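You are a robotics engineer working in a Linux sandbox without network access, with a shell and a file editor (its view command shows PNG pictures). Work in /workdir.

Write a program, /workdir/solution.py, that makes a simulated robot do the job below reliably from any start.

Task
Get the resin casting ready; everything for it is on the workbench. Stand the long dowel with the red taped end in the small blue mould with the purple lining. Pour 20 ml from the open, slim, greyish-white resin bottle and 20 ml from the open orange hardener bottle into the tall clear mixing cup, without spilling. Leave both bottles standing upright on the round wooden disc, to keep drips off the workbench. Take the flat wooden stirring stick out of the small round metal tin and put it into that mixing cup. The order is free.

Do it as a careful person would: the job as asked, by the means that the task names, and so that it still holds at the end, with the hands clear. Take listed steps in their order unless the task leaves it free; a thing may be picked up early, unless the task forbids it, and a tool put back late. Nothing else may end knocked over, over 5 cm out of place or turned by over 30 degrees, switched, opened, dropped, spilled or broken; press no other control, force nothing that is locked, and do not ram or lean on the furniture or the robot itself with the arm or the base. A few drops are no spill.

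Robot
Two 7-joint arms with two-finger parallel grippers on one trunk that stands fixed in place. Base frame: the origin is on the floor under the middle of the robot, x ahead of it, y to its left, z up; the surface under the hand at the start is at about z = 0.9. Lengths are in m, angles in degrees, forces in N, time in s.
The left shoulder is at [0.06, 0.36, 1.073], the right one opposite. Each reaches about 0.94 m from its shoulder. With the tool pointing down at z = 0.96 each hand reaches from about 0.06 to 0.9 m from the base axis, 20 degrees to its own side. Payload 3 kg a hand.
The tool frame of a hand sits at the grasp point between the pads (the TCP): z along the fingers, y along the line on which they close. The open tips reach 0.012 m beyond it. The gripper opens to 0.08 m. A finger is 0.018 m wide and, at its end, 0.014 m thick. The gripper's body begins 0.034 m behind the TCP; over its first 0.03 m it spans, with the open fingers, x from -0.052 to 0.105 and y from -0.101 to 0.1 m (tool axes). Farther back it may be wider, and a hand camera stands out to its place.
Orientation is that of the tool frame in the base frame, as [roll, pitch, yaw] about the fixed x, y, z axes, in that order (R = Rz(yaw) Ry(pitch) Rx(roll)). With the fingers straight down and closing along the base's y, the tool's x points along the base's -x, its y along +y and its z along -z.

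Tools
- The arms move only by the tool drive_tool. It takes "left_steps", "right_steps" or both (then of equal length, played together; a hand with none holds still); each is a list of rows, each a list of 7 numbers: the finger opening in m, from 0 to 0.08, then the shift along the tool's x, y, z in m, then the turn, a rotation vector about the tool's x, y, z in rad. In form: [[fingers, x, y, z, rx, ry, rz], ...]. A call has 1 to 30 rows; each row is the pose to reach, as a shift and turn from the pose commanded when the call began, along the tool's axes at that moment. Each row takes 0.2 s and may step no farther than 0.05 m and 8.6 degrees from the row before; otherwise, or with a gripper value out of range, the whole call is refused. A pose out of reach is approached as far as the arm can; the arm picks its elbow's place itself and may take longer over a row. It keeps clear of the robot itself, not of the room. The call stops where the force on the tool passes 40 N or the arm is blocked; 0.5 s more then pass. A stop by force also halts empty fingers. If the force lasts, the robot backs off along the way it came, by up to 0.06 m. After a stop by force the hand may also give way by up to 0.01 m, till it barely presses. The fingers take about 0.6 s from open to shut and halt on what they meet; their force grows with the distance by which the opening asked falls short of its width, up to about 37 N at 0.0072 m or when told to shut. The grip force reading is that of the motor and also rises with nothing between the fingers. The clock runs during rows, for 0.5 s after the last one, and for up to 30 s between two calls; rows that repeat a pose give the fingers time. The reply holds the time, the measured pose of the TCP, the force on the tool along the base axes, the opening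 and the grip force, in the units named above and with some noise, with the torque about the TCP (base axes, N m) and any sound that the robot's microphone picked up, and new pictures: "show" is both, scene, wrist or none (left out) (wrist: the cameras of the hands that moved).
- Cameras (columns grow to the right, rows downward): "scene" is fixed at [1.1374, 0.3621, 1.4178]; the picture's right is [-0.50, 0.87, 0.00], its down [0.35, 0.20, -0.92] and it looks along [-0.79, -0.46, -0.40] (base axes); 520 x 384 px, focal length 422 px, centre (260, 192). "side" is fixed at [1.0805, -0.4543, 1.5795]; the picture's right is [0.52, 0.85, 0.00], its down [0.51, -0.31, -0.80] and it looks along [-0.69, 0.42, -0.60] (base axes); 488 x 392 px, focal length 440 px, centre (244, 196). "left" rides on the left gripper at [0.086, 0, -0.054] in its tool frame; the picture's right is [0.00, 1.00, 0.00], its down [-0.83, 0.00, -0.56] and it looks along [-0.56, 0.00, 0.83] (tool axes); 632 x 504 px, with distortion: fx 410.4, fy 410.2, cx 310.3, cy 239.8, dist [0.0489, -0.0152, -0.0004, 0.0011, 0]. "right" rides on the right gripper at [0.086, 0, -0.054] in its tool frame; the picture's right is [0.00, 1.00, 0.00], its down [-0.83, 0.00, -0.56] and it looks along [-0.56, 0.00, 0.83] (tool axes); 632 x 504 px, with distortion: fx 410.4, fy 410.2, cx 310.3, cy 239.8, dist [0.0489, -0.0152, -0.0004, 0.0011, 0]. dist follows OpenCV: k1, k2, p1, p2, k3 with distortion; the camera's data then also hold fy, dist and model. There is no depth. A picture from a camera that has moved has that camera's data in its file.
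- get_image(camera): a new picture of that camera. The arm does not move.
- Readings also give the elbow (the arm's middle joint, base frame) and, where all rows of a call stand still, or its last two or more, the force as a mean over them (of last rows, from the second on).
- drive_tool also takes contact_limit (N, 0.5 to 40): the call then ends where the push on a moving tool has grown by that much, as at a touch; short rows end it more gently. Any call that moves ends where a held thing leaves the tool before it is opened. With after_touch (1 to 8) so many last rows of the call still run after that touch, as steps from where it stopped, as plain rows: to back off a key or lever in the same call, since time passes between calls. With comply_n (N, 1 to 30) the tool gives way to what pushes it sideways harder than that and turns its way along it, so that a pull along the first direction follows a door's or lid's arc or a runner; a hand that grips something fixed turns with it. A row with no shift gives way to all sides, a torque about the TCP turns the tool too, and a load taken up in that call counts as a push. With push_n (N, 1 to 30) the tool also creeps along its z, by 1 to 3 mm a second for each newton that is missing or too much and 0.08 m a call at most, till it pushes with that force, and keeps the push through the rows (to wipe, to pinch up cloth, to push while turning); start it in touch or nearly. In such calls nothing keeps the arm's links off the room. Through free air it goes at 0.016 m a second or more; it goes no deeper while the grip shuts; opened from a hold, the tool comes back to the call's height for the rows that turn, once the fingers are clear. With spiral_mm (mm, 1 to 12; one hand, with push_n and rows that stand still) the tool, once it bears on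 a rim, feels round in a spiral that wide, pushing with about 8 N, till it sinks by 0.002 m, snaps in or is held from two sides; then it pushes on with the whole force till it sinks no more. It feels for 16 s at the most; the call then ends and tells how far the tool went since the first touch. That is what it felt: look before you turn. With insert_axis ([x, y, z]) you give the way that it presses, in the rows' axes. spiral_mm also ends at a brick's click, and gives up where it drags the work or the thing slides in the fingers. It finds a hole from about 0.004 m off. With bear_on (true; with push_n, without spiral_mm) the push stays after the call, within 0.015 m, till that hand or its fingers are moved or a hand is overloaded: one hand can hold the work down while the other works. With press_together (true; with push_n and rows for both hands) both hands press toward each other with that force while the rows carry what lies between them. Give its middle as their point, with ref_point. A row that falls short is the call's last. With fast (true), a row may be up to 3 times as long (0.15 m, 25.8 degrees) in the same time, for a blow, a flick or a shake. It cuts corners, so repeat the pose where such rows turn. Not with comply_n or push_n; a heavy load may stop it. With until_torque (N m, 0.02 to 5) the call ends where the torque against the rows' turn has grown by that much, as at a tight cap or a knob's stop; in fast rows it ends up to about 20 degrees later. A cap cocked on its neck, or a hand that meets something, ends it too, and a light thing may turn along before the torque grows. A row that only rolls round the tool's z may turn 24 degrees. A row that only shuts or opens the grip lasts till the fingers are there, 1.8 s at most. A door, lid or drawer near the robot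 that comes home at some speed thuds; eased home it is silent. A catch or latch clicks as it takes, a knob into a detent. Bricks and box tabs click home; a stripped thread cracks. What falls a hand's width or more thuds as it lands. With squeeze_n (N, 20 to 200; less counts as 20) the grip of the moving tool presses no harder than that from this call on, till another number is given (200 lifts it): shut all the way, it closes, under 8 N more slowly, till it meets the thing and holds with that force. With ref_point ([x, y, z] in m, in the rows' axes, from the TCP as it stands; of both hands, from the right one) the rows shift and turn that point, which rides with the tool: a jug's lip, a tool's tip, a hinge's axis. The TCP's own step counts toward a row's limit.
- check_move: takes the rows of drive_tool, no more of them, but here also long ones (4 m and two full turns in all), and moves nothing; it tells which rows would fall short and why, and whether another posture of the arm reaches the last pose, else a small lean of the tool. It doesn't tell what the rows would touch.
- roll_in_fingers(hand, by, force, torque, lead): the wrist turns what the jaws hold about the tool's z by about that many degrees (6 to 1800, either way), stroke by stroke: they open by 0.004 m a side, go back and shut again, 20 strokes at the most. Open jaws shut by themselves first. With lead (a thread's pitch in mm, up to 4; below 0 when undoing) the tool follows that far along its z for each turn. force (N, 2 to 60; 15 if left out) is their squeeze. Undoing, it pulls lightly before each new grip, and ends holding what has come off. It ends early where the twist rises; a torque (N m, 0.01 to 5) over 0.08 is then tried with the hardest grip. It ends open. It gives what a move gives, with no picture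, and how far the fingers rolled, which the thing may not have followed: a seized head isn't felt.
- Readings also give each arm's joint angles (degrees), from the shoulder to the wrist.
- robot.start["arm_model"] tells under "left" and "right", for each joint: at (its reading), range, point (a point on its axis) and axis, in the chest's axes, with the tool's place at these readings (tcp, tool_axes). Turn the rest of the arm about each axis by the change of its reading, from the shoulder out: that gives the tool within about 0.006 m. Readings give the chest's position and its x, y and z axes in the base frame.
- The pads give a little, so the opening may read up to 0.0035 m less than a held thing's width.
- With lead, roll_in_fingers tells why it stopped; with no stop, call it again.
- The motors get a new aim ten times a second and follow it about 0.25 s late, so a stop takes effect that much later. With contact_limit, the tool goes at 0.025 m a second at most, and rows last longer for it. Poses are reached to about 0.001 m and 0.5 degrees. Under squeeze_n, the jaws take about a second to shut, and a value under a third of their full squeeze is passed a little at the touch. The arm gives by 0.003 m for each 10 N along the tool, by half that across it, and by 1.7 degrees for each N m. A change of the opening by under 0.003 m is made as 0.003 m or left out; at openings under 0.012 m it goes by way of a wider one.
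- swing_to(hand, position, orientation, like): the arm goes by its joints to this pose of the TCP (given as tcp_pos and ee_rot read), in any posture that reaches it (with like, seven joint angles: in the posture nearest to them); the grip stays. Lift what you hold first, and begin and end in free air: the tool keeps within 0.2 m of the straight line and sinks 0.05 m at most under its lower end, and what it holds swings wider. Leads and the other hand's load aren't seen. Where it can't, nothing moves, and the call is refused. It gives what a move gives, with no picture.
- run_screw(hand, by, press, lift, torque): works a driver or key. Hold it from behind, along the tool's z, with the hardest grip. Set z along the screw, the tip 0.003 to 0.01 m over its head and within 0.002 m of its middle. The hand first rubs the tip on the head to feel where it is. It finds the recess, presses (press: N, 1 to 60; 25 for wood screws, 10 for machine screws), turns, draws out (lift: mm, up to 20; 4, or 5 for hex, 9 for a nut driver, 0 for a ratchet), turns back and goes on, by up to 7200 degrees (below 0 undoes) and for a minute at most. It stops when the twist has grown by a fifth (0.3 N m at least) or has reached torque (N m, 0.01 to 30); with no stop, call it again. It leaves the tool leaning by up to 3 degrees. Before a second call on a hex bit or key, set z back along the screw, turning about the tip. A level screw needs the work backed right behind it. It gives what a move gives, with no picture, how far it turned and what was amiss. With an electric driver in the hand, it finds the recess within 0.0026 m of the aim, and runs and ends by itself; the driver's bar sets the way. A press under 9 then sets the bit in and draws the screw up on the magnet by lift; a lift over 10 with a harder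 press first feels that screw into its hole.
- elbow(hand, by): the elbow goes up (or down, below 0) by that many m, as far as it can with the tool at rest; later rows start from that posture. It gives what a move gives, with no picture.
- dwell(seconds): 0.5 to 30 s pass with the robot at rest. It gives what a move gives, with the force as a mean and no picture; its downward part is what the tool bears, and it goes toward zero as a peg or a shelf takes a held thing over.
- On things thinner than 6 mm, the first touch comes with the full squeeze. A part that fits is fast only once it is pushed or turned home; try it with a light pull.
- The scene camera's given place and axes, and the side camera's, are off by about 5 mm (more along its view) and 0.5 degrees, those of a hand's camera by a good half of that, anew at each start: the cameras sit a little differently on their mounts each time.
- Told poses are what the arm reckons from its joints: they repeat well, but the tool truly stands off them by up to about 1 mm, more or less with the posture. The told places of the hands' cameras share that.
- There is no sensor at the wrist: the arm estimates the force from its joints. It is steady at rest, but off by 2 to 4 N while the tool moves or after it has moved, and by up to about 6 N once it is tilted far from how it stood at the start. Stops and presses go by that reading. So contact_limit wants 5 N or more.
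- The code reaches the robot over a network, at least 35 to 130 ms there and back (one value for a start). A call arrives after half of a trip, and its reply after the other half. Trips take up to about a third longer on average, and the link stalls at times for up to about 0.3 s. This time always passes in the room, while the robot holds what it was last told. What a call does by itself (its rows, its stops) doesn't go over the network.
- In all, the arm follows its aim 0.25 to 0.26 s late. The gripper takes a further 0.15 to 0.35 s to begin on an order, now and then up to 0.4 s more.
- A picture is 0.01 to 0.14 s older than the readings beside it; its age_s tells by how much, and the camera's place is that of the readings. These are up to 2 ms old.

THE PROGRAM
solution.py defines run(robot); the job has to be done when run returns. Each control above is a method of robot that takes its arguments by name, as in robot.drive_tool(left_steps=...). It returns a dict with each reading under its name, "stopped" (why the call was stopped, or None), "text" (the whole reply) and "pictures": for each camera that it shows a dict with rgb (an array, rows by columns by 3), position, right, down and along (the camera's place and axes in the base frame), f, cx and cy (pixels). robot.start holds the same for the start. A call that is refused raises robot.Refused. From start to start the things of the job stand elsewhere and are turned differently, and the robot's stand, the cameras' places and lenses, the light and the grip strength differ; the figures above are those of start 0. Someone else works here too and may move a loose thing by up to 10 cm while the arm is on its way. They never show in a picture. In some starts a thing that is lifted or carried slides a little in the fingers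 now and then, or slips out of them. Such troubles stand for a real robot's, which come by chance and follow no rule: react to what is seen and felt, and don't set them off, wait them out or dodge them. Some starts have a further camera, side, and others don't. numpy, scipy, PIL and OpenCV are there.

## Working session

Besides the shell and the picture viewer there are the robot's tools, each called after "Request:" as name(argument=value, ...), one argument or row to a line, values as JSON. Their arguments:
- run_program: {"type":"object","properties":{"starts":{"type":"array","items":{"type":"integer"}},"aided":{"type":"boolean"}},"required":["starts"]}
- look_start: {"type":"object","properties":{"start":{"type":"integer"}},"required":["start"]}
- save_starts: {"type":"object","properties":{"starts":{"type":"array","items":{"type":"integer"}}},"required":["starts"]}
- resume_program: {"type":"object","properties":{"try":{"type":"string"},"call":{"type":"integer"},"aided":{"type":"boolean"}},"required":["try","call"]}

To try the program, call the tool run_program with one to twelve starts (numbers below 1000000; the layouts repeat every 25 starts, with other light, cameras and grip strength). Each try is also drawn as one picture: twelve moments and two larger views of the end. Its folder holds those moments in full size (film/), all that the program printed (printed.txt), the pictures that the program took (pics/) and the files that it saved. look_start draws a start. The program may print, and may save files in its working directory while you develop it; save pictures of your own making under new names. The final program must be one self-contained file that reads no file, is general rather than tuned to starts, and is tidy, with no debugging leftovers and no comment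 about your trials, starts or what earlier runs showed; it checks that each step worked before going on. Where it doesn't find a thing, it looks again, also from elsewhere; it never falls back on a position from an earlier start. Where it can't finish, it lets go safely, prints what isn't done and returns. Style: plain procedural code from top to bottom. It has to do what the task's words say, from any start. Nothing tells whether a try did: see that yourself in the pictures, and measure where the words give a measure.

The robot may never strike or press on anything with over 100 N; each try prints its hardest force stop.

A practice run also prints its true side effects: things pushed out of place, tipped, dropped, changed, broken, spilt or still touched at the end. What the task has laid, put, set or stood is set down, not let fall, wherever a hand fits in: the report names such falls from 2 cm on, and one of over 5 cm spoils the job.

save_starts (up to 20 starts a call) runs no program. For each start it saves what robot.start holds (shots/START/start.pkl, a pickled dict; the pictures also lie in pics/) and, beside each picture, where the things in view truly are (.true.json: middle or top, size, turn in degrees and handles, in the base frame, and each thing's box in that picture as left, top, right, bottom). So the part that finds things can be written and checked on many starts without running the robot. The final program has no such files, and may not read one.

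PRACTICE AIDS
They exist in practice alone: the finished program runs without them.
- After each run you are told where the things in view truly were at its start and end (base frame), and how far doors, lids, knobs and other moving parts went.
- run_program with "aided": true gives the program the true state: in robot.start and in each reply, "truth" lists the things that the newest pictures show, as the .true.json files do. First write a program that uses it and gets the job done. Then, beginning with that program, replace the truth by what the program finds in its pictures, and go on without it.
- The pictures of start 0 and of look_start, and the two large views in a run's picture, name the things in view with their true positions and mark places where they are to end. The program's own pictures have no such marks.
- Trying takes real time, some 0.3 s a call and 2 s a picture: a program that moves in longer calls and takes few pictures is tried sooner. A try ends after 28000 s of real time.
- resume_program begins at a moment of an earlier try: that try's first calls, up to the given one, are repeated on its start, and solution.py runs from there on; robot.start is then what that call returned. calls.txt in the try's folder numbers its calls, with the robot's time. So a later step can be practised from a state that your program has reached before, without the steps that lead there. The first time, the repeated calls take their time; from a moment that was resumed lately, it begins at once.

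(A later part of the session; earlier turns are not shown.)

View /tmp/c_resin.png

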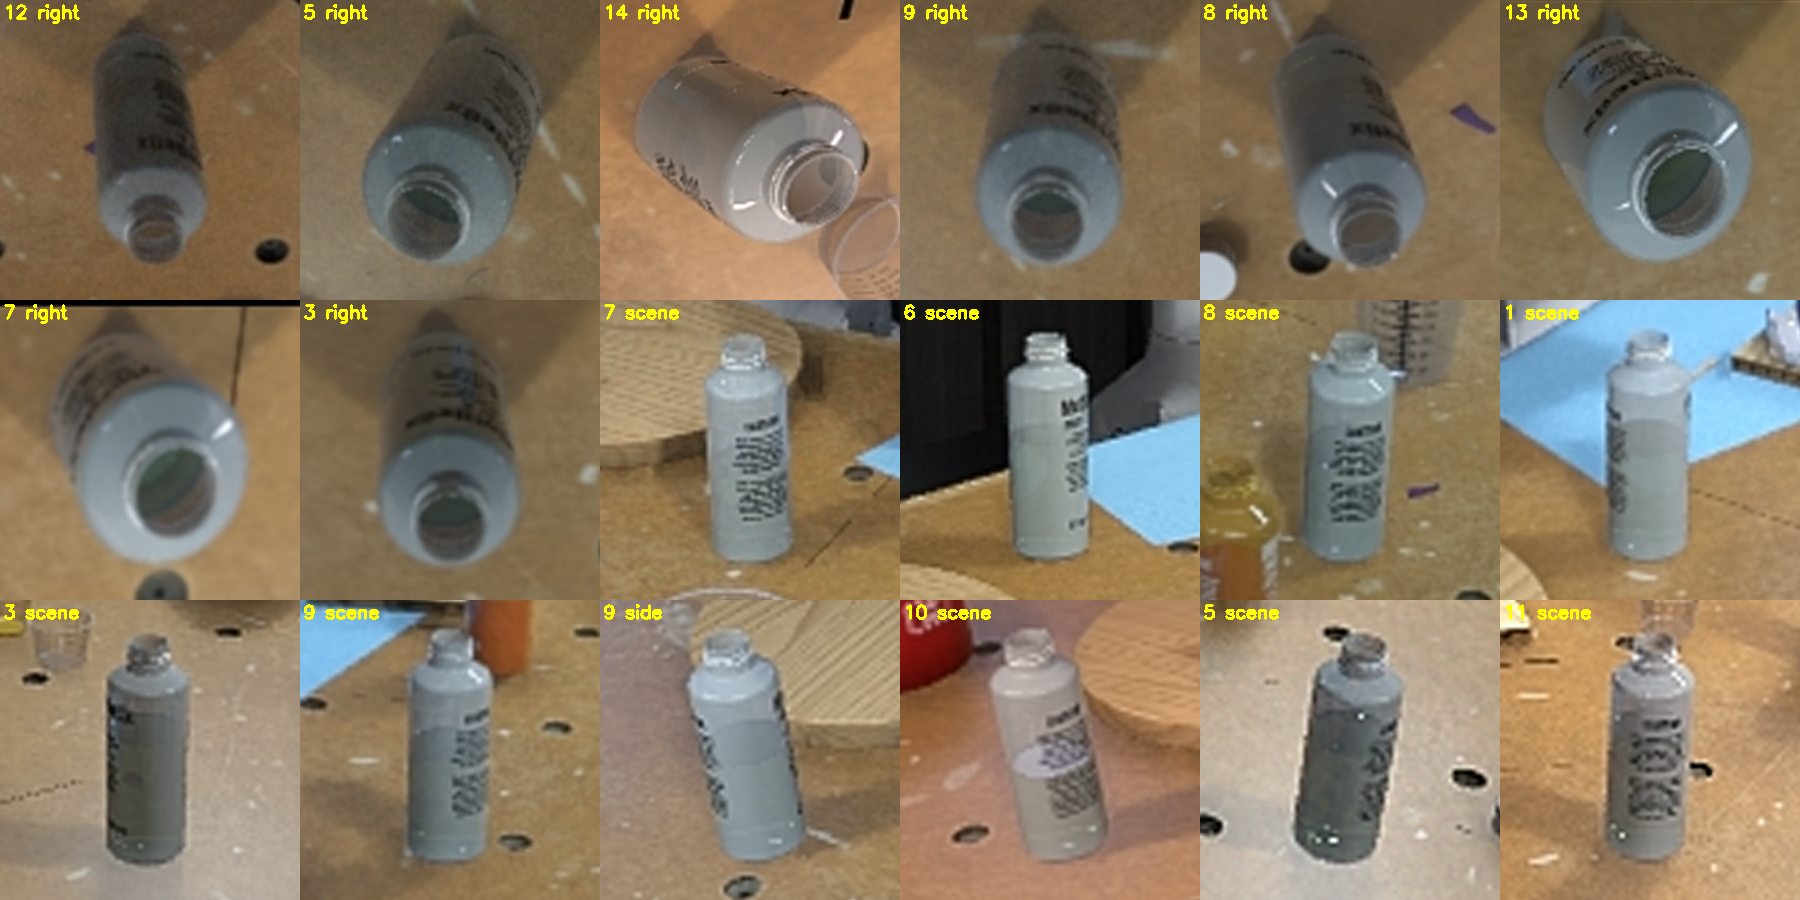

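View /tmp/c_hardener.png

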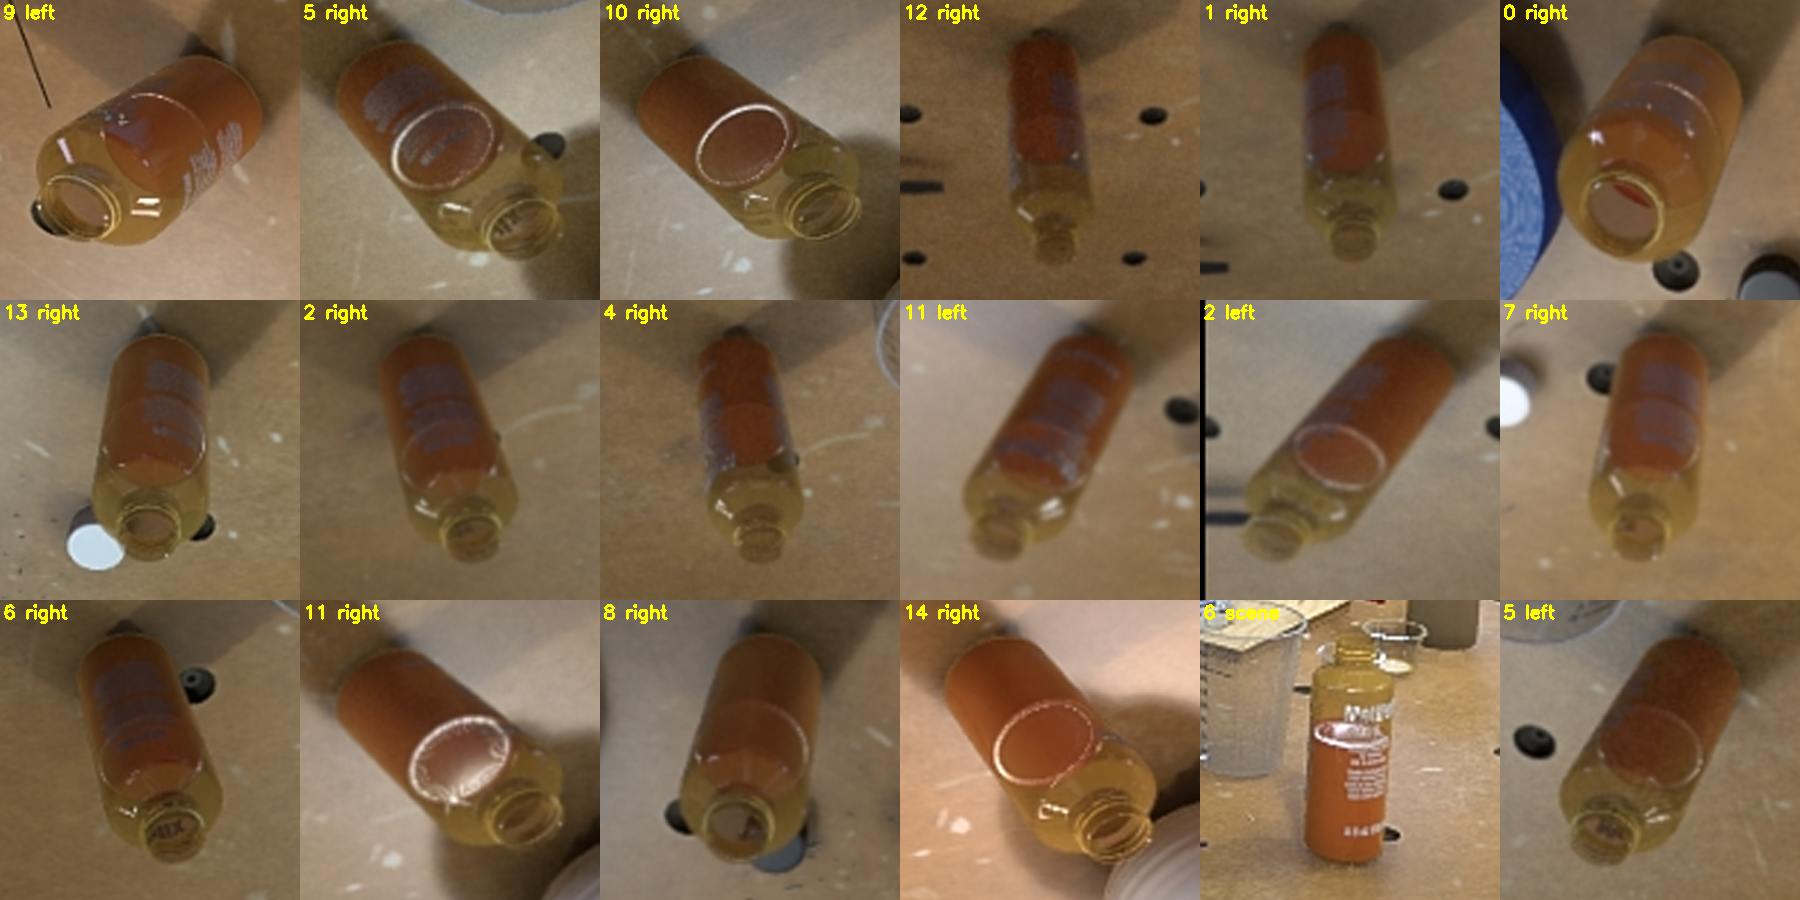

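View /tmp/c_mixing.png

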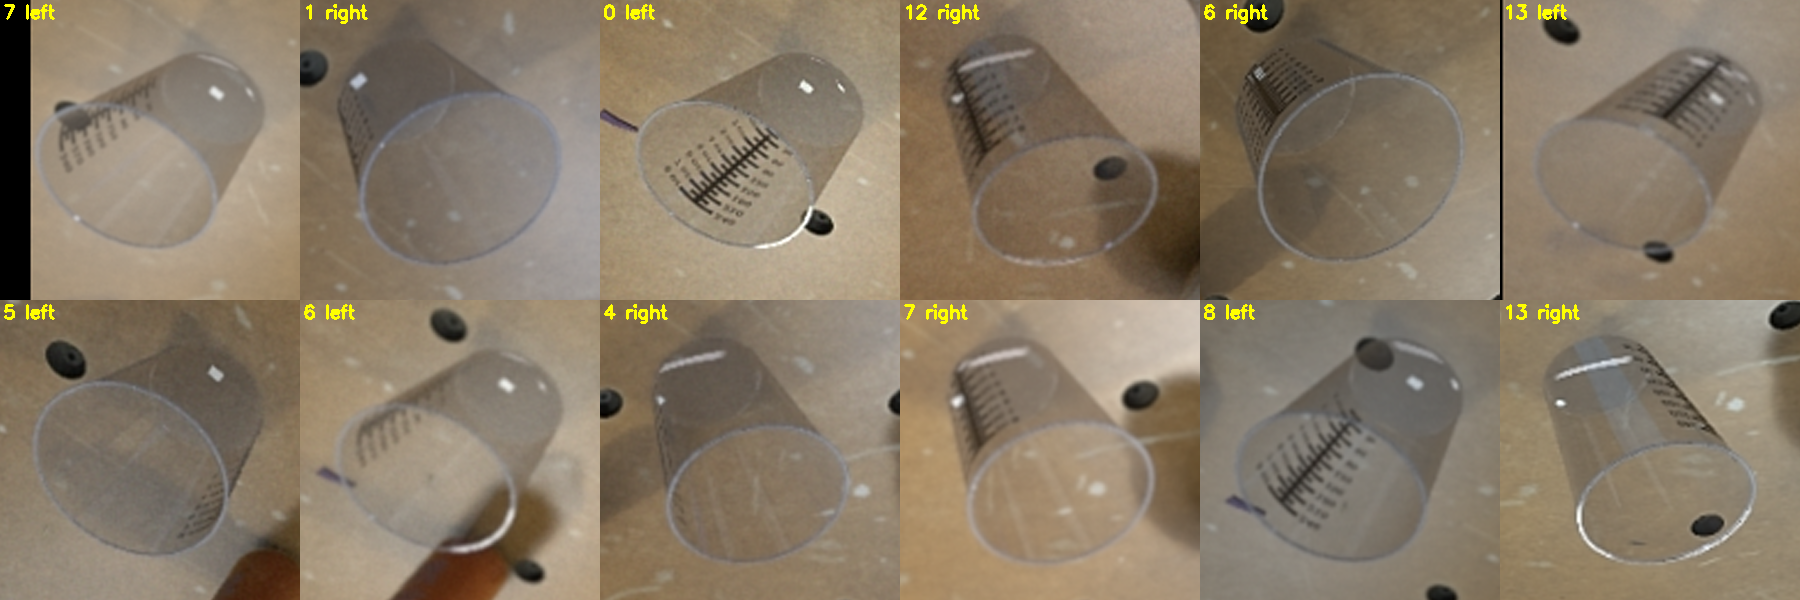

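View /tmp/c_silicone.png

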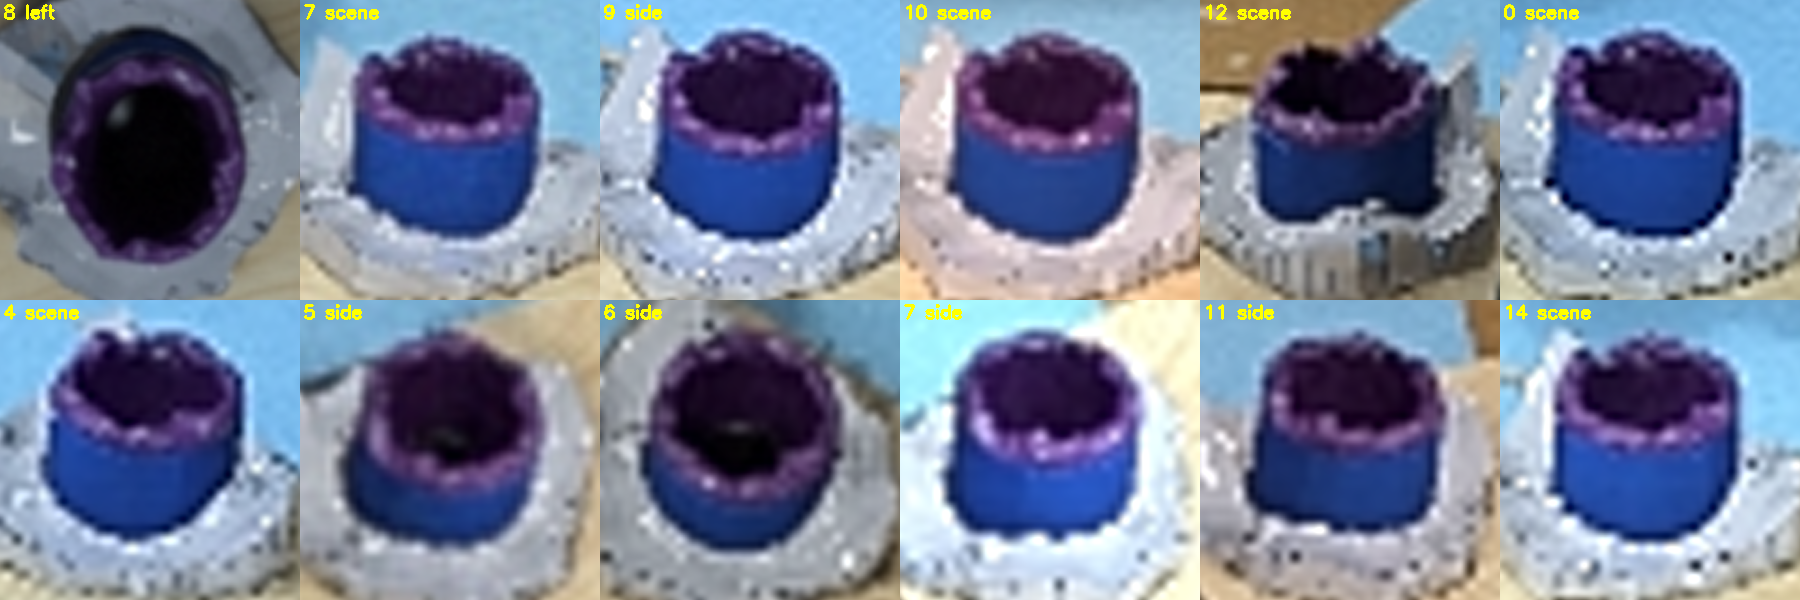

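```bash
mkdir -p /workdir/dev; cd /workdir; cat > dev/base.py <<'E'
import numpy as np, cv2, json, pickle
from scipy.spatial.transform import Rotation as Rot
np.set_printoptions(precision=4,suppress=True,linewidth=200)
UP=np.array([0,0,1.])
def unit(v): v=np.asarray(v,float); return v/np.linalg.norm(v)
def rot(axis,deg): return Rot.from_rotvec(unit(axis)*np.radians(deg)).as_matrix()
DOWN=np.diag([-1.,1,-1])
def aim(az,pitch,flip=False):
    """fingers point along azimuth az, pitch below the horizontal; camera underneath unless flip"""
    R=rot(UP,az)@rot([0,1,0],pitch-90)@DOWN
    return R@rot(UP,180) if flip else R
CAMP=np.array([0.086,0,-0.054]); CAMR=np.array([[0,1,0],[-0.8264,0,-0.563],[-0.563,0,0.8264]]).T
def cam_pose(eye,target,roll=0,up=UP):
    a=unit(np.array(target)-eye); r=unit(np.cross(a,up)); d=np.cross(a,r)
    C=np.c_[r,d,a]@rot(UP,roll); R=C@CAMR.T
    return np.array(eye)-R@CAMP,R
class B: pass
def init(robot):
    B.r=robot; B.last=robot.start; B.cmd={}; B.grip={}
    for h in('left','right'):
        B.cmd[h]=meas(h); B.grip[h]=robot.start[h+'_gripper_width']
def meas(h): return np.array(B.last[h+'_tcp_pos']),Rot.from_euler('xyz',B.last[h+'_ee_rot'],degrees=True).as_matrix()
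def path(h,poses,v=0.03,w=7,grip=None,**kw):
    if grip is not None: B.grip[h]=grip
    p,R=B.cmd[h]; L=[]
    for q,S in poses:
        q=np.array(q,float); rv=Rot.from_matrix(R.T@S).as_rotvec()
        n=max(1,int(np.ceil(max(np.linalg.norm(q-p)/v,np.degrees(np.linalg.norm(rv))/w))))
        for i in range(1,n+1): L.append((p+(q-p)*i/n,R@Rot.from_rotvec(rv*i/n).as_matrix()))
        p,R=q,S
    for i in range(0,len(L),30):
        p,R=B.cmd[h]
        rows=[[B.grip[h],*(R.T@(q-p)),*Rot.from_matrix(R.T@S).as_rotvec()] for q,S in L[i:i+30]]
        B.last=B.r.drive_tool(**{h+'_steps':[[float(a) for a in r] for r in rows]},**kw)
        B.cmd[h]=L[i:i+30][-1]
        if B.last['stopped']:
            print('STOP',B.last['stopped']); B.cmd[h]=meas(h); return False
    e=np.linalg.norm(meas(h)[0]-B.cmd[h][0])
    if e>0.003: print('off by',e,B.last['text'])
    return True
def move(h,p,R=None,**kw): return path(h,[(p,B.cmd[h][1] if R is None else R)],**kw)
def grip(h,w,n=3,**kw): return path(h,[B.cmd[h]]*n,grip=w,**kw)
def swing(h,p,R,like=None):
    kw={} if like is None else {'like':[float(a) for a in like]}
    B.last=B.r.swing_to(hand=h,position=[float(a) for a in p],orientation=[float(a) for a in Rot.from_matrix(R).as_euler('xyz',degrees=True)],**kw)
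    B.cmd[h]=(np.array(p,float),R)
def pic(c):
    B.last=B.r.get_image(camera=c); return B.last['pictures'][c]
def truth(n,rep=None):
    t=(rep or B.r.start)['truth']
    if isinstance(t,dict): t=t['things']
    return [o for o in t if o['name']==n][0]
E
cat > dev/e1.py <<'E'
def run(robot):
    init(robot)
    print(robot.start['truth'])
    m=np.array(truth('silicone mould')['centre']); tin=np.array(truth('stick tin')['centre']); cup=np.array(truth('mixing cup')['centre'])
    R=aim(0,124)
    move('left',m+[0,0,0.17]-R@CAMP,R); pic('left'); print(B.last['text'])
    move('left',tin+[0,0,0.22]-R@CAMP,R); pic('left')
    move('left',[0.5,0.2,1.25],aim(0,90))
    move('right',[0.5,-0.1,1.15],aim(0,90))
    p,R=cam_pose(np.array([0.48,0.22,1.2]),[0.48,-0.1,1.2],180)
    print(robot.check_move(left_steps=[[0.08,0,0,0,0,0,0]]))
    move('left',p,R); pic('left'); print(B.last['text'])
    move('right',[0.5,-0.1,1.15],aim(90,90));pic('left')
    pic('scene')
    r=robot.dwell(seconds=5); print(r['text']); print(r['right_wrist_force'])
E
cat dev/base.py dev/e1.py > solution.py
```

```text
(no output)
```

Request:
run_program(
  starts=[0],
  aided=true,
)

```text
start 0: the program ran to its end; ended at 22 s after 13 calls; force stops 0; side effects: none; picture: runs/002_start0/film.png
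truly, at the start (base frame, m): taped dowel middle [0.362, 0.282, 0.903], turned -7.0 degrees; silicone mould middle [0.398, 0.103, 0.931], turned 90.0 degrees; resin bottle middle [0.436, -0.185, 0.96], turned 2.0 degrees; mixing cup middle [0.623, -0.085, 0.947], turned 90.0 degrees; round table top middle [0.4, -0.337, 0.909], turned -4.0 degrees; hardener bottle middle [0.629, -0.399, 0.96], turned -150.0 degrees; stirring stick middle [0.571, 0.231, 0.954], turned 85.0 degrees; bottle cap middle [0.7, -0.3, 0.908], turned 90.0 degrees; bottle cap middle [0.7, -0.37, 0.908], turned 90.0 degrees; resin box lid middle [0.424, 0.379, 1.042], turned to 36.5 degrees (shut 0.0, open 170.0); putty scrap middle [0.636, -0.194, 0.901], turned 62.0 degrees; masking tape middle [0.65, -0.5, 0.917], turned 90.0 degrees; stick tin middle [0.56, 0.22, 0.934], turned 90.0 degrees; putty plug middle [0.771, 0.145, 1.007], turned 90.0 degrees; measuring cup middle [0.569, 0.132, 0.916], turned -120.0 degrees; crumpled cling film middle [0.398, 0.098, 0.918]
truly, at the end (base frame, m): taped dowel middle [0.362, 0.282, 0.903], turned -7.0 degrees; silicone mould middle [0.398, 0.103, 0.931], turned 90.0 degrees; resin bottle middle [0.436, -0.185, 0.96], turned 2.0 degrees; mixing cup middle [0.623, -0.085, 0.947], turned 90.0 degrees; round table top middle [0.4, -0.337, 0.909], turned -4.0 degrees; hardener bottle middle [0.629, -0.399, 0.96], turned -150.0 degrees; stirring stick middle [0.571, 0.231, 0.954], turned 85.0 degrees; measuring cup middle [0.575, 0.064, 0.916], turned 110.0 degrees; crumpled cling film middle [0.398, 0.098, 0.918]; wood splint middle [0.343, 0.034, 0.902], turned 94.0 degrees; resin box lid middle [0.424, 0.379, 1.042], turned to 36.5 degrees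 (shut 0.0, open 170.0); stick tin middle [0.56, 0.22, 0.934], turned 90.0 degrees; measuring cup middle [0.569, 0.132, 0.916], turned -120.0 degrees; plywood offcut middle [0.415, 0.141, 0.906], turned 94.0 degrees; paper towel middle [0.306, 0.046, 0.896], its own corners [[0.385, -0.117, 0.9], [0.462, 0.136, 0.9], [0.223, 0.209, 0.899], [0.193, -0.042, 0.828]], 95% lying open; bottle cap middle [0.7, -0.3, 0.908], turned 90.0 degrees
truly, parts that move: resin box lid turns from 0 (shut) to 170 (open) degrees: 36.5 at the start, 36.5 to 36.5 on the way, 36.5 at the end
ing stick', 'centre': [0.571, 0.231, 0.954], 'size': [0.114, 0.01, 0.002], 'yaw': 85.0, 'tilt': 63, 'foot_top_z': [0.904, 1.005]}, {'name': 'resin box lid', 'centre': [0.424, 0.379, 1.042], 'handles': [[0.414, 0.385, 1.053]], 'moves': 'turns', 'axis': [0.5, 0.87, 0.0], 'pivot': [0.443, 0.368, 1.027], 'now': 36.5, 'shut_open': [0.0, 170.0]}, {'name': 'measuring cup', 'centre': [0.575, 0.064, 0.916], 'size': [0.042, 0.042, 0.032], 'yaw': 110.0, 'tilt': 0, 'foot_top_z': [0.9, 0.932]}, {'name': 'putty scrap', 'centre': [0.636, -0.194, 0.901], 'size': [0.02, 0.007, 0.002], 'yaw': 62.0, 'tilt': 0, 'foot_top_z': [0.9, 0.902]}, {'name': 'crumpled cling film', 'centre': [0.398, 0.098, 0.918], 'corners': [[0.36, 0.106, 0.913], [0.404, 0.058, 0.913], [0.443, 0.096, 0.918], [0.394, 0.145, 0.912]], 'top_z': 0.939}, {'name': 'stick tin', 'centre': [0.56, 0.22, 0.934], 'size': [0.054, 0.054, 0.068], 'yaw': 90.0, 'tilt': 0, 'foot_top_z': [0.9, 0.968]}, {'name': 'measuring cup', 'centre': [0.569, 0.132, 0.916], 'size': [0.042, 0.042, 0.032], 'yaw': -120.0, 'tilt': 0, 'foot_top_z': [0.9, 0.932]}, {'name': 'paper towel', 'centre': [0.306, 0.046, 0.896], 'corners': [[0.193, -0.042, 0.828], [0.385, -0.117, 0.9], [0.462,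 0.136, 0.9], [0.223, 0.209, 0.899]], 'top_z': 0.902, 'own_corners': [[0.385, -0.117, 0.9], [0.462, 0.136, 0.9], [0.223, 0.209, 0.899], [0.193, -0.042, 0.828]], 'lies_open': 0.95}, {'name': 'plywood offcut', 'centre': [0.415, 0.141, 0.906], 'size': [0.175, 0.13, 0.012], 'yaw': 94.0, 'tilt': 0, 'foot_top_z': [0.9, 0.912]}, {'name': 'resin box', 'centre': [0.423, 0.379, 0.963], 'size': [0.088, 0.046, 0.127], 'yaw': 60.0, 'tilt': 0, 'foot_top_z': [0.9, 1.027]}], 'pictures': {}}
taken
clock: 22.0
left_tcp_pos: [0.4799, 0.1268, 1.2409]
left_ee_rot: [179.6, 55.8, 89.7]
left_wrist_force: [0.3, 0.1, 1.6]
left_mean force: [0.3, 0.02, 1.82]
left_ft_torque: [-0.2, -0.13, 0.12]
left_gripper_width: 0.08
left_finger_force: 0.0
left_joint angles: [45.3, -27.8, -26.9, 131.7, 46.8, 60.6, -90.5]
left_elbow: [0.0292, 0.445, 1.387]
right_tcp_pos: [0.5001, -0.1004, 1.1502]
right_ee_rot: [179.8, -0.1, -90.1]
right_wrist_force: [-0.5, -1.4, 1.6]
right_mean force: [-0.6, -1.42, 1.7]
right_ft_torque: [0.08, -0.17, -0.08]
right_gripper_width: 0.08
right_finger_force: 0.1
right_joint angles: [20.5, -8.9, 9.4, 116.9, 1.6, 72.2, -60.5]
right_elbow: [0.0851, -0.3362, 1.3978]
chest position: [0.0, -0.0, 1.0729]
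chest axes: [[1.0, 0.0, 0.0], [0.0, 1.0, 0.0], [0.0, 0.0, 1.0]]
[-0.5, -1.4, 1.6]
```

```bash
cd /workdir; ls -R runs/002_start0; cat runs/002_start0/calls.txt; cat > dev/tile.py <<'E'
import sys,cv2,numpy as np
n=int(sys.argv[1]); fs=sys.argv[2:]
W=min(632,1900//n); H=W*504//632
ims=[]
for f in fs:
    im=cv2.resize(cv2.imread(f),(W,H),interpolation=cv2.INTER_AREA); cv2.putText(im,'/'.join(f.split('/')[-3::2]),(3,16),0,0.5,(0,255,255),1); ims.append(im)
while len(ims)%n: ims.append(ims[0]*0)
cv2.imwrite('/tmp/t.png',np.vstack([np.hstack(ims[i:i+n]) for i in range(0,len(ims),n)]))
E
python3 dev/tile.py 3 $(ls runs/002_start0/pics/*.png | grep -v 000_)
```

```text
runs/002_start0:
calls.txt
film
film.png
pics
printed.txt
solution.py

runs/002_start0/film:
00_0s.png
01_0s.png
02_7s.png
03_7s.png
04_13s.png
05_13s.png
06_16s.png
07_16s.png
08_22s.png
09_22s.png
10_22s.png
11_22s.png

runs/002_start0/pics:
000_left.json
000_left.png
000_right.json
000_right.png
000_scene.json
000_scene.png
000_side.json
000_side.png
002_left.json
002_left.png
004_left.json
004_left.png
011_left.json
011_left.png
013_left.json
013_left.png
014_scene.json
014_scene.png
1 3.0 s drive_tool
2 3.0 s get_image
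3 5.0 s drive_tool
4 5.0 s get_image
5 7.2 s drive_tool
6 9.6 s drive_tool
7 9.6 s check_move
8 13.2 s drive_tool
9 13.2 s get_image
10 16.3 s drive_tool
11 16.4 s get_image
12 16.4 s get_image
13 22.0 s dwell
```

View /tmp/t.png

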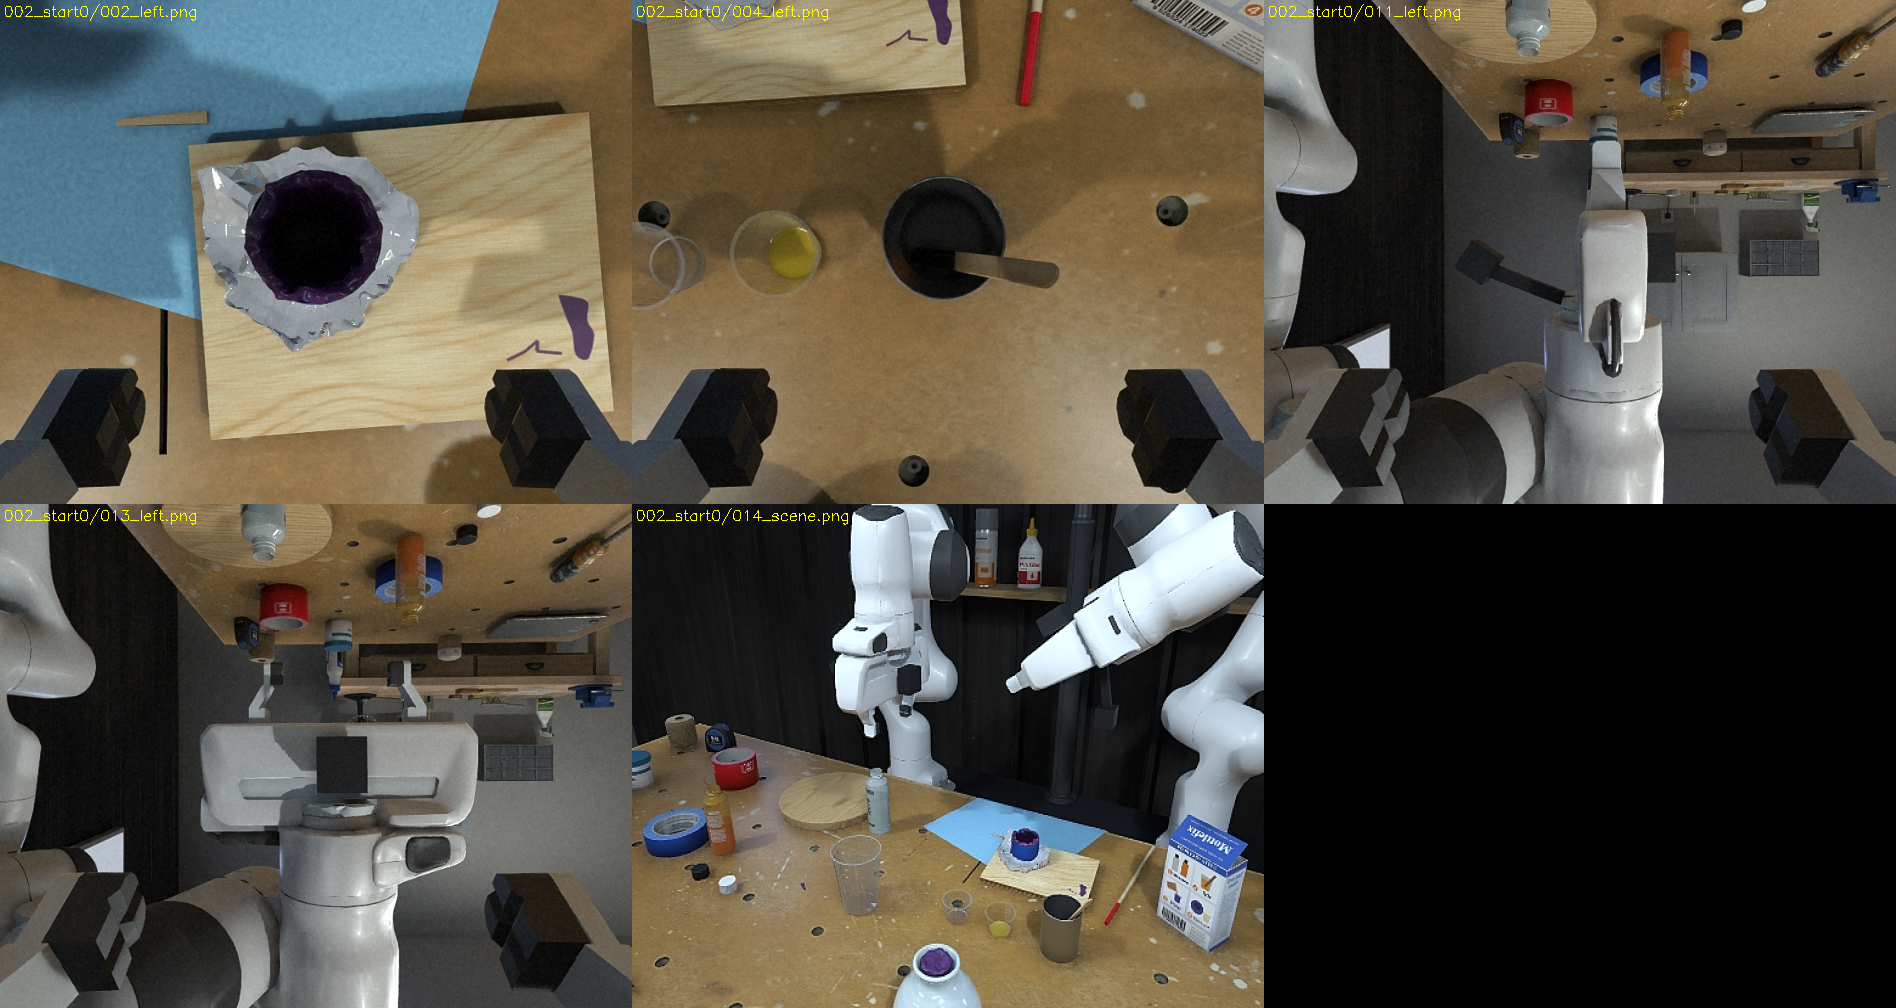

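```bash
cd /workdir; cat > dev/vis.py <<'E'
import json,cv2,numpy as np
def load(f):
    p=json.load(open(f.replace('.png','.json')))
    for k in('position','right','down','along','dist'):
        if k in p: p[k]=np.array(p[k],float)
    p['rgb']=cv2.imread(f)[:,:,::-1].copy(); return p
def project(p,P):
    P=np.asarray(P,float)-p['position']
    z=P@p['along']; x=P@p['right']/z; y=P@p['down']/z
    k1,k2,p1,p2,k3=p.get('dist',np.zeros(5)); r=x*x+y*y; g=1+r*(k1+r*(k2+r*k3))
    return np.stack([p['cx']+p['f']*(x*g+2*p1*x*y+p2*(r+2*x*x)),p['cy']+p.get('fy',p['f'])*(y*g+p1*(r+2*y*y)+2*p2*x*y)],-1)
E
cat > /tmp/a.py <<'E'
import sys; sys.path.insert(0,'dev')
from vis import *
p=load('runs/002_start0/pics/011_left.png')
X,Z=np.meshgrid(np.arange(-0.1,0.15,0.0003),np.arange(-0.24,0.03,0.0003))
uv=project(p,np.stack([0.5-X,-0.1+0*X,1.15-Z],-1)).astype(np.float32)
a=cv2.remap(p['rgb'][:,:,::-1],uv[...,0],uv[...,1],cv2.INTER_CUBIC)
p=load('runs/002_start0/pics/013_left.png')
uv=project(p,np.stack([0.5+X-0.025,-0.1+0*X+0.03,1.15-Z],-1)).astype(np.float32)
b=cv2.remap(p['rgb'][:,:,::-1],uv[...,0],uv[...,1],cv2.INTER_CUBIC)
for im,o in((a,0),(b,0.025)):
    im[:]=(255*(im/255)**0.6)
    for x in np.arange(-0.1,0.15,0.02):
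        u=int((x+o+0.1)/0.0003); cv2.line(im,(u,0),(u,900),(0,255,0),1); cv2.putText(im,'%.2f'%x,(u,12),0,0.4,(0,255,255))
    for z in np.arange(-0.24,0.03,0.02):
        u=int((z+0.24)/0.0003); cv2.line(im,(0,u),(900,u),(0,255,0),1); cv2.putText(im,'%.2f'%z,(0,u),0,0.4,(0,255,255))
cv2.imwrite('/tmp/t.png',np.hstack([a,b]))
E
python3 /tmp/a.py
```

```text
(no output)
```

View /tmp/t.png

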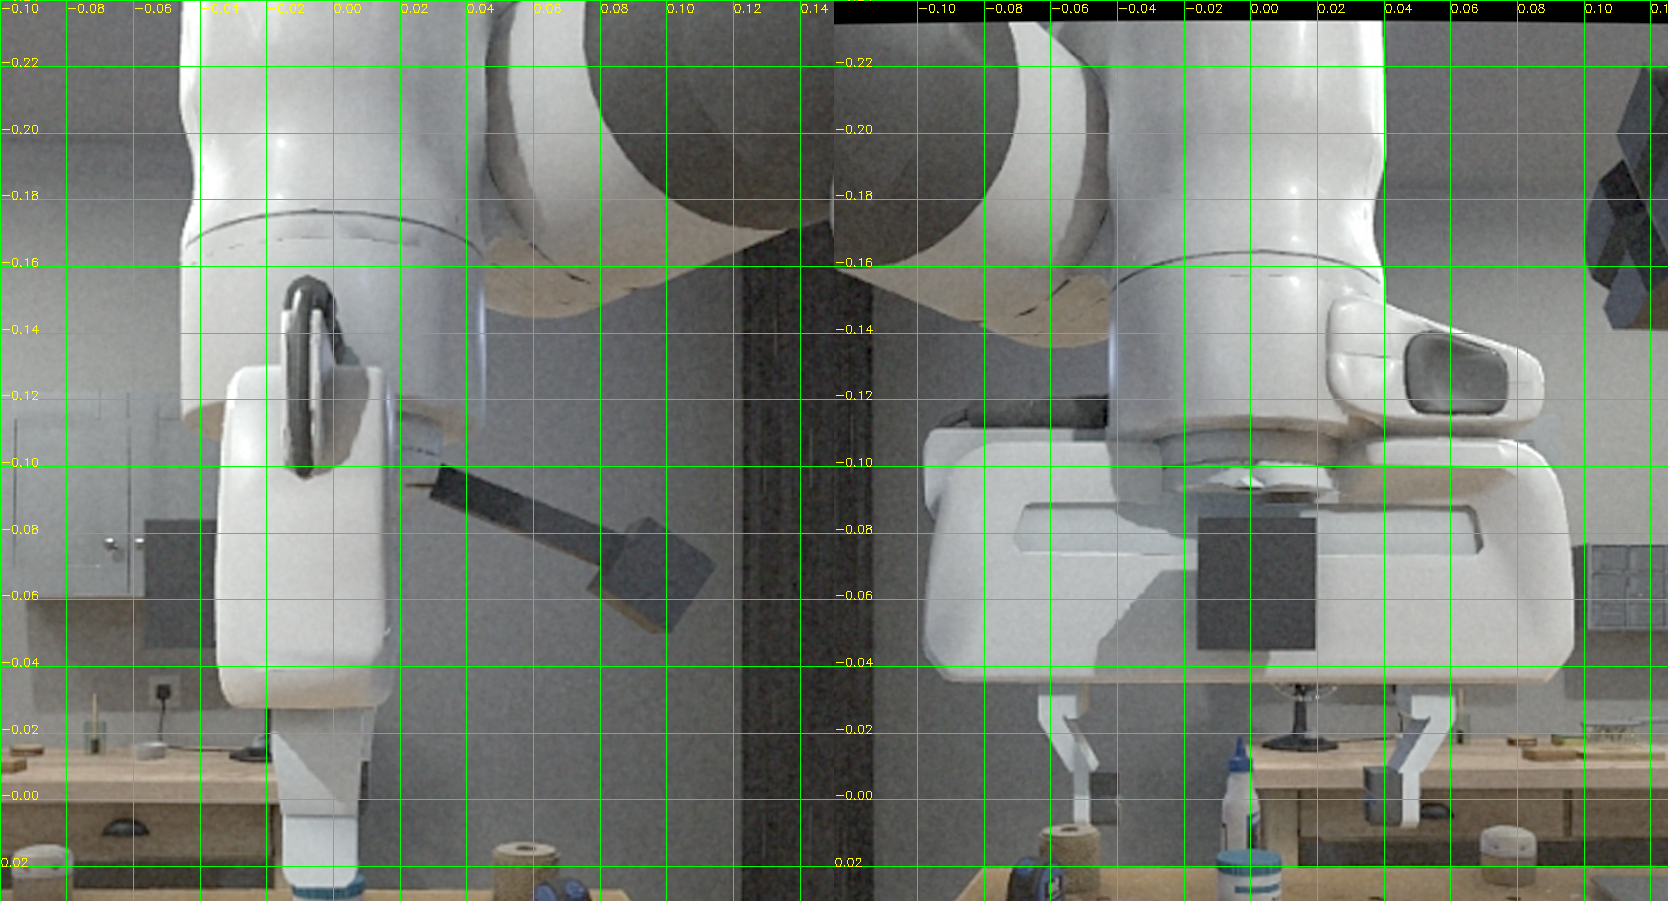

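```bash
cd /workdir; cat >> dev/base.py <<'E'
def rodr(a,t):
    K=np.array([[0,-a[2],a[1]],[a[2],0,-a[0]],[-a[1],a[0],0]]); return np.eye(3)+np.sin(t)*K+(1-np.cos(t))*K@K
def arm(start,h):
    m=start['arm_model'][h]; C=np.array(start['chest axes']).T; c=np.array(start['chest position'])
    return dict(at=np.radians(m['at']),lim=np.radians(m['range']),pt=np.array(m['point'])@C.T+c,ax=np.array([unit(a) for a in m['axis']])@C.T,
      tcp=C@m['tcp']+c,R=Rot.from_matrix(C@np.array(m['tool_axes']).T).as_matrix())
def fk(A,q):
    R=np.eye(3); t=np.zeros(3); P=[];X=[]
    for i in range(7):
        P.append(R@A['pt'][i]+t); X.append(R@A['ax'][i])
        R=R@rodr(A['ax'][i],q[i]-A['at'][i]); t=P[-1]-R@A['pt'][i]
    return R@A['tcp']+t,R@A['R'],np.array(P),np.array(X)
def ik(A,p,R,q,n=40):
    q=np.array(q,float); lo,hi=A['lim'].T
    for it in range(n):
        t,S,P,X=fk(A,q)
        e=np.r_[p-t,0.3*cv2.Rodrigues(R@S.T)[0].ravel()]
        if np.abs(e).max()<3e-4: return q
        J=np.vstack([np.cross(X,t-P).T,0.3*X.T])
        room=np.minimum(q-lo,hi-q); W=np.clip(room/0.5,0.02,1)
        d=W*(J.T@np.linalg.solve((J*W)@J.T+1e-4*np.eye(6),e))
        q=np.clip(q+d*min(1,0.4/np.abs(d).max()),lo+0.03,hi-0.03)
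    return None
E
cat > /tmp/a.py <<'E'
exec(open('dev/base.py').read())
st=pickle.load(open('shots/0/start.pkl','rb')); A=arm(st,'right')
print(fk(A,np.radians([20.5, -8.9, 9.4, 116.9, 1.6, 72.2, -60.5]))[0])
def chain(poses):
    q=A['at']; p,R=fk(A,q)[:2]; m=999
    for t,S in poses:
        rv=Rot.from_matrix(R.T@S).as_rotvec()
        for k in np.linspace(0.2,1,5):
            q=ik(A,p+(t-p)*k,R@Rot.from_rotvec(rv*k).as_matrix(),q)
            if q is None: return -1
            m=min(m,np.degrees(np.minimum(q-A['lim'][:,0],A['lim'][:,1]-q)).min())
        p,R=t,S
    return m
azs=range(-150,181,15)
print(' '*16,' '.join('%4d'%a for a in azs))
for c in[(0.51,-0.08),(0.62,-0.085),(0.74,-0.04),(0.74,-0.11),(0.65,-0.19),(0.8,0.0)]:
    o=[]
    for az in azs:
        d=rot(UP,az)[:,0]; P=np.r_[c,1.03]-0.05*d
        o.append(chain([(P+[0,0,.1],aim(az,90)),(P-0.03*d,aim(az,40)),(P,aim(az,100)),(P,aim(az,145))]))
    print('pour',c,' '.join('%4d'%a for a in o))
for c in[(0.39,-0.2),(0.4,-0.11),(0.5,-0.07),(0.53,-0.015),(0.68,0.04),(0.81,-0.19),(0.8,-0.12),(0.68,-0.37),(0.33,-0.38),(0.28,-0.38),(0.45,-0.3),(0.41,-0.5)]:
    o=[]
    for az in azs:
        d=rot(UP,az)[:,0]; P=np.r_[c,0.985]
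        o.append(chain([(P+[0,0,.15],aim(az,90)),(P-0.05*d+[0,0,0.05],aim(az,40)),(P,aim(az,40))]))
    print('grab',c,' '.join('%4d'%a for a in o))
E
time python3 /tmp/a.py
```

```text
[ 0.4999 -0.1004  1.1491]
                 -150 -135 -120 -105  -90  -75  -60  -45  -30  -15    0   15   30   45   60   75   90  105  120  135  150  165  180
pour (0.51, -0.08)   -1   -1   -1    1   -1   -1   -1   -1    1   10   14    6    4   10   19   24   34   44   48   46   41   38   38
pour (0.62, -0.085)   -1   -1   -1   -1    1    1    1    1    2    6    8   -1   12   33   37   44   54   66   68   56   -1   -1   -1
pour (0.74, -0.04)   -1   -1   -1   -1   -1   -1   10   -1   -1   -1   -1   -1   -1   -1   -1   -1   -1   41   -1   -1   -1   -1   -1
pour (0.74, -0.11)   -1   -1   -1   -1   -1    6    6    8   -1   -1   -1   -1   -1   -1   -1   -1   45   55   -1   -1   -1   -1   -1
pour (0.65, -0.19)   -1   -1   -1    1    1    1    1   -1    5    8    2   11   29   34   39   49   61   66   62   48   -1   -1   -1
pour (0.8, 0.0)   -1   -1   -1   -1   -1   -1   -1   -1   -1   -1   -1   -1   -1   -1   -1   -1   -1   -1   -1   -1   -1   -1   -1
grab (0.39, -0.2)    1    1    1    1    1    1    3    9    2   -1   -1   -1   -1   -1   -1   -1    9   17   24   31   31   31   31
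grab (0.4, -0.11)   -1    1    1    1    1    1    1    1   12    8   -1   -1   -1   -1    1    5   13   22   29   36   39   39   39
grab (0.5, -0.07)   -1   -1    1    1    1   -1   -1   -1    1    1    6    9    2    1   23   26   33   42   49   58   58   58   53
grab (0.53, -0.015)   -1   -1   -1    1    1   -1    1    1   -1   -1   -1   -1    7   28   32   35   41   50   58   68   66   56   35
grab (0.68, 0.04)   -1   -1   -1   -1   -1   -1    4    7   11   15   19   23   19   22   36   44   44   44   44   -1   -1   -1   -1
grab (0.81, -0.19)   -1   -1   -1   -1   -1   -1   -1   -1   -1   -1   -1   -1   -1   -1   -1   -1   -1   -1   -1   -1   -1   -1   -1
grab (0.8, -0.12)   -1   -1   -1   -1   -1   -1   -1   -1   -1   -1   -1   -1   -1   -1   -1   -1   -1   -1   -1   -1   -1   -1   -1
grab (0.68, -0.37)   -1   -1    1    1    1    1    1    3    2    1    9   37   39   44   53   62   72   65   53   -1   -1   -1   -1
grab (0.33, -0.38)    1    1    1    1    3   -1   -1   -1   -1   -1   -1   -1   -1   -1   -1   -1    7   14   20   20   20   20   20
grab (0.28, -0.38)    1    1    1    3   -1   -1   -1   -1   -1   -1   -1   -1   -1   -1   -1   -1   -1    7   13   16   16   16   16
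grab (0.45, -0.3)    1    1    1    1    1    1    3    6   -1   -1   -1   -1   -1   -1    5   14   22   30   35   35   35   35   30
grab (0.41, -0.5)    1    1    1    1    1    5   -1   -1   -1   -1   -1   -1   -1    9   17   26   33   33   33   33   25   17   10
real	0m6.639s
user	0m6.606s
sys	0m0.120s
```

```bash
cd /workdir; cat > dev/e2.py <<'E'
def run(robot):
    init(robot)
    b=np.array(truth('resin bottle')['centre']); cup=np.array(truth('mixing cup')['centre'])
    az=90; th=40; hg=0.085; d=rot(UP,az)[:,0]
    G=np.r_[b[:2],0.9+hg]-0.002*d; R=aim(az,th)
    p,S=cam_pose(np.r_[cup[:2],1.0]+[-0.1,0.25,0.05],np.r_[cup[:2],0.93],180)
    S=aim(-68,50); p=np.r_[cup[:2],1.04]+[-0.1,0.25,0.0]-S@CAMP
    move('left',p+[0,0,0.1],S); move('left',p,S); print(B.last['text'])
    move('right',G-0.08*d+[0,0,0.12],R); pic('right'); print(B.last['text'])
    move('right',G-0.05*d+[0,0,0.02],R); pic('right')
    move('right',G,R,v=0.015); pic('right')
    grip('right',0.0,5); print(B.last['text']); pic('right')
    move('right',G+[0,0,0.06],R,v=0.015); pic('right'); pic('left')
    print([o for o in B.last['truth'] if 'bottle' in o['name'] or 'cup' in o['name']])
    lip=R.T@(np.r_[b[:2],1.0195]+0.01*d-G)
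    L=np.r_[cup[:2],1.015]-0.008*d
    def at(t,dz=0):
        S=aim(az,th+t); return L+[0,0,dz]-S@lip,S
    path('right',[at(0,0.13)]); path('right',[at(30,0.09),at(55,0.04),at(65,0.02)],w=5); pic('left'); pic('right');print(B.last['text'])
    for t in range(68,93,3):
        path('right',[at(t,max(0,0.02*(80-t)/15))],w=1); robot.dwell(seconds=2); pic('left'); pic('right'); print(t,B.last['clock'],B.last['right_wrist_force'],B.last.get('sound'))
        print([o for o in B.last['truth'] if 'resin bottle' in o['name'] or 'mixing' in o['name']])
    path('right',[at(65,0.02),at(55,0.04),at(30,0.09),at(0,0.13)],w=5); pic('left'); pic('right')
E
cat dev/base.py dev/e2.py > solution.py
```

```text
(no output)
```

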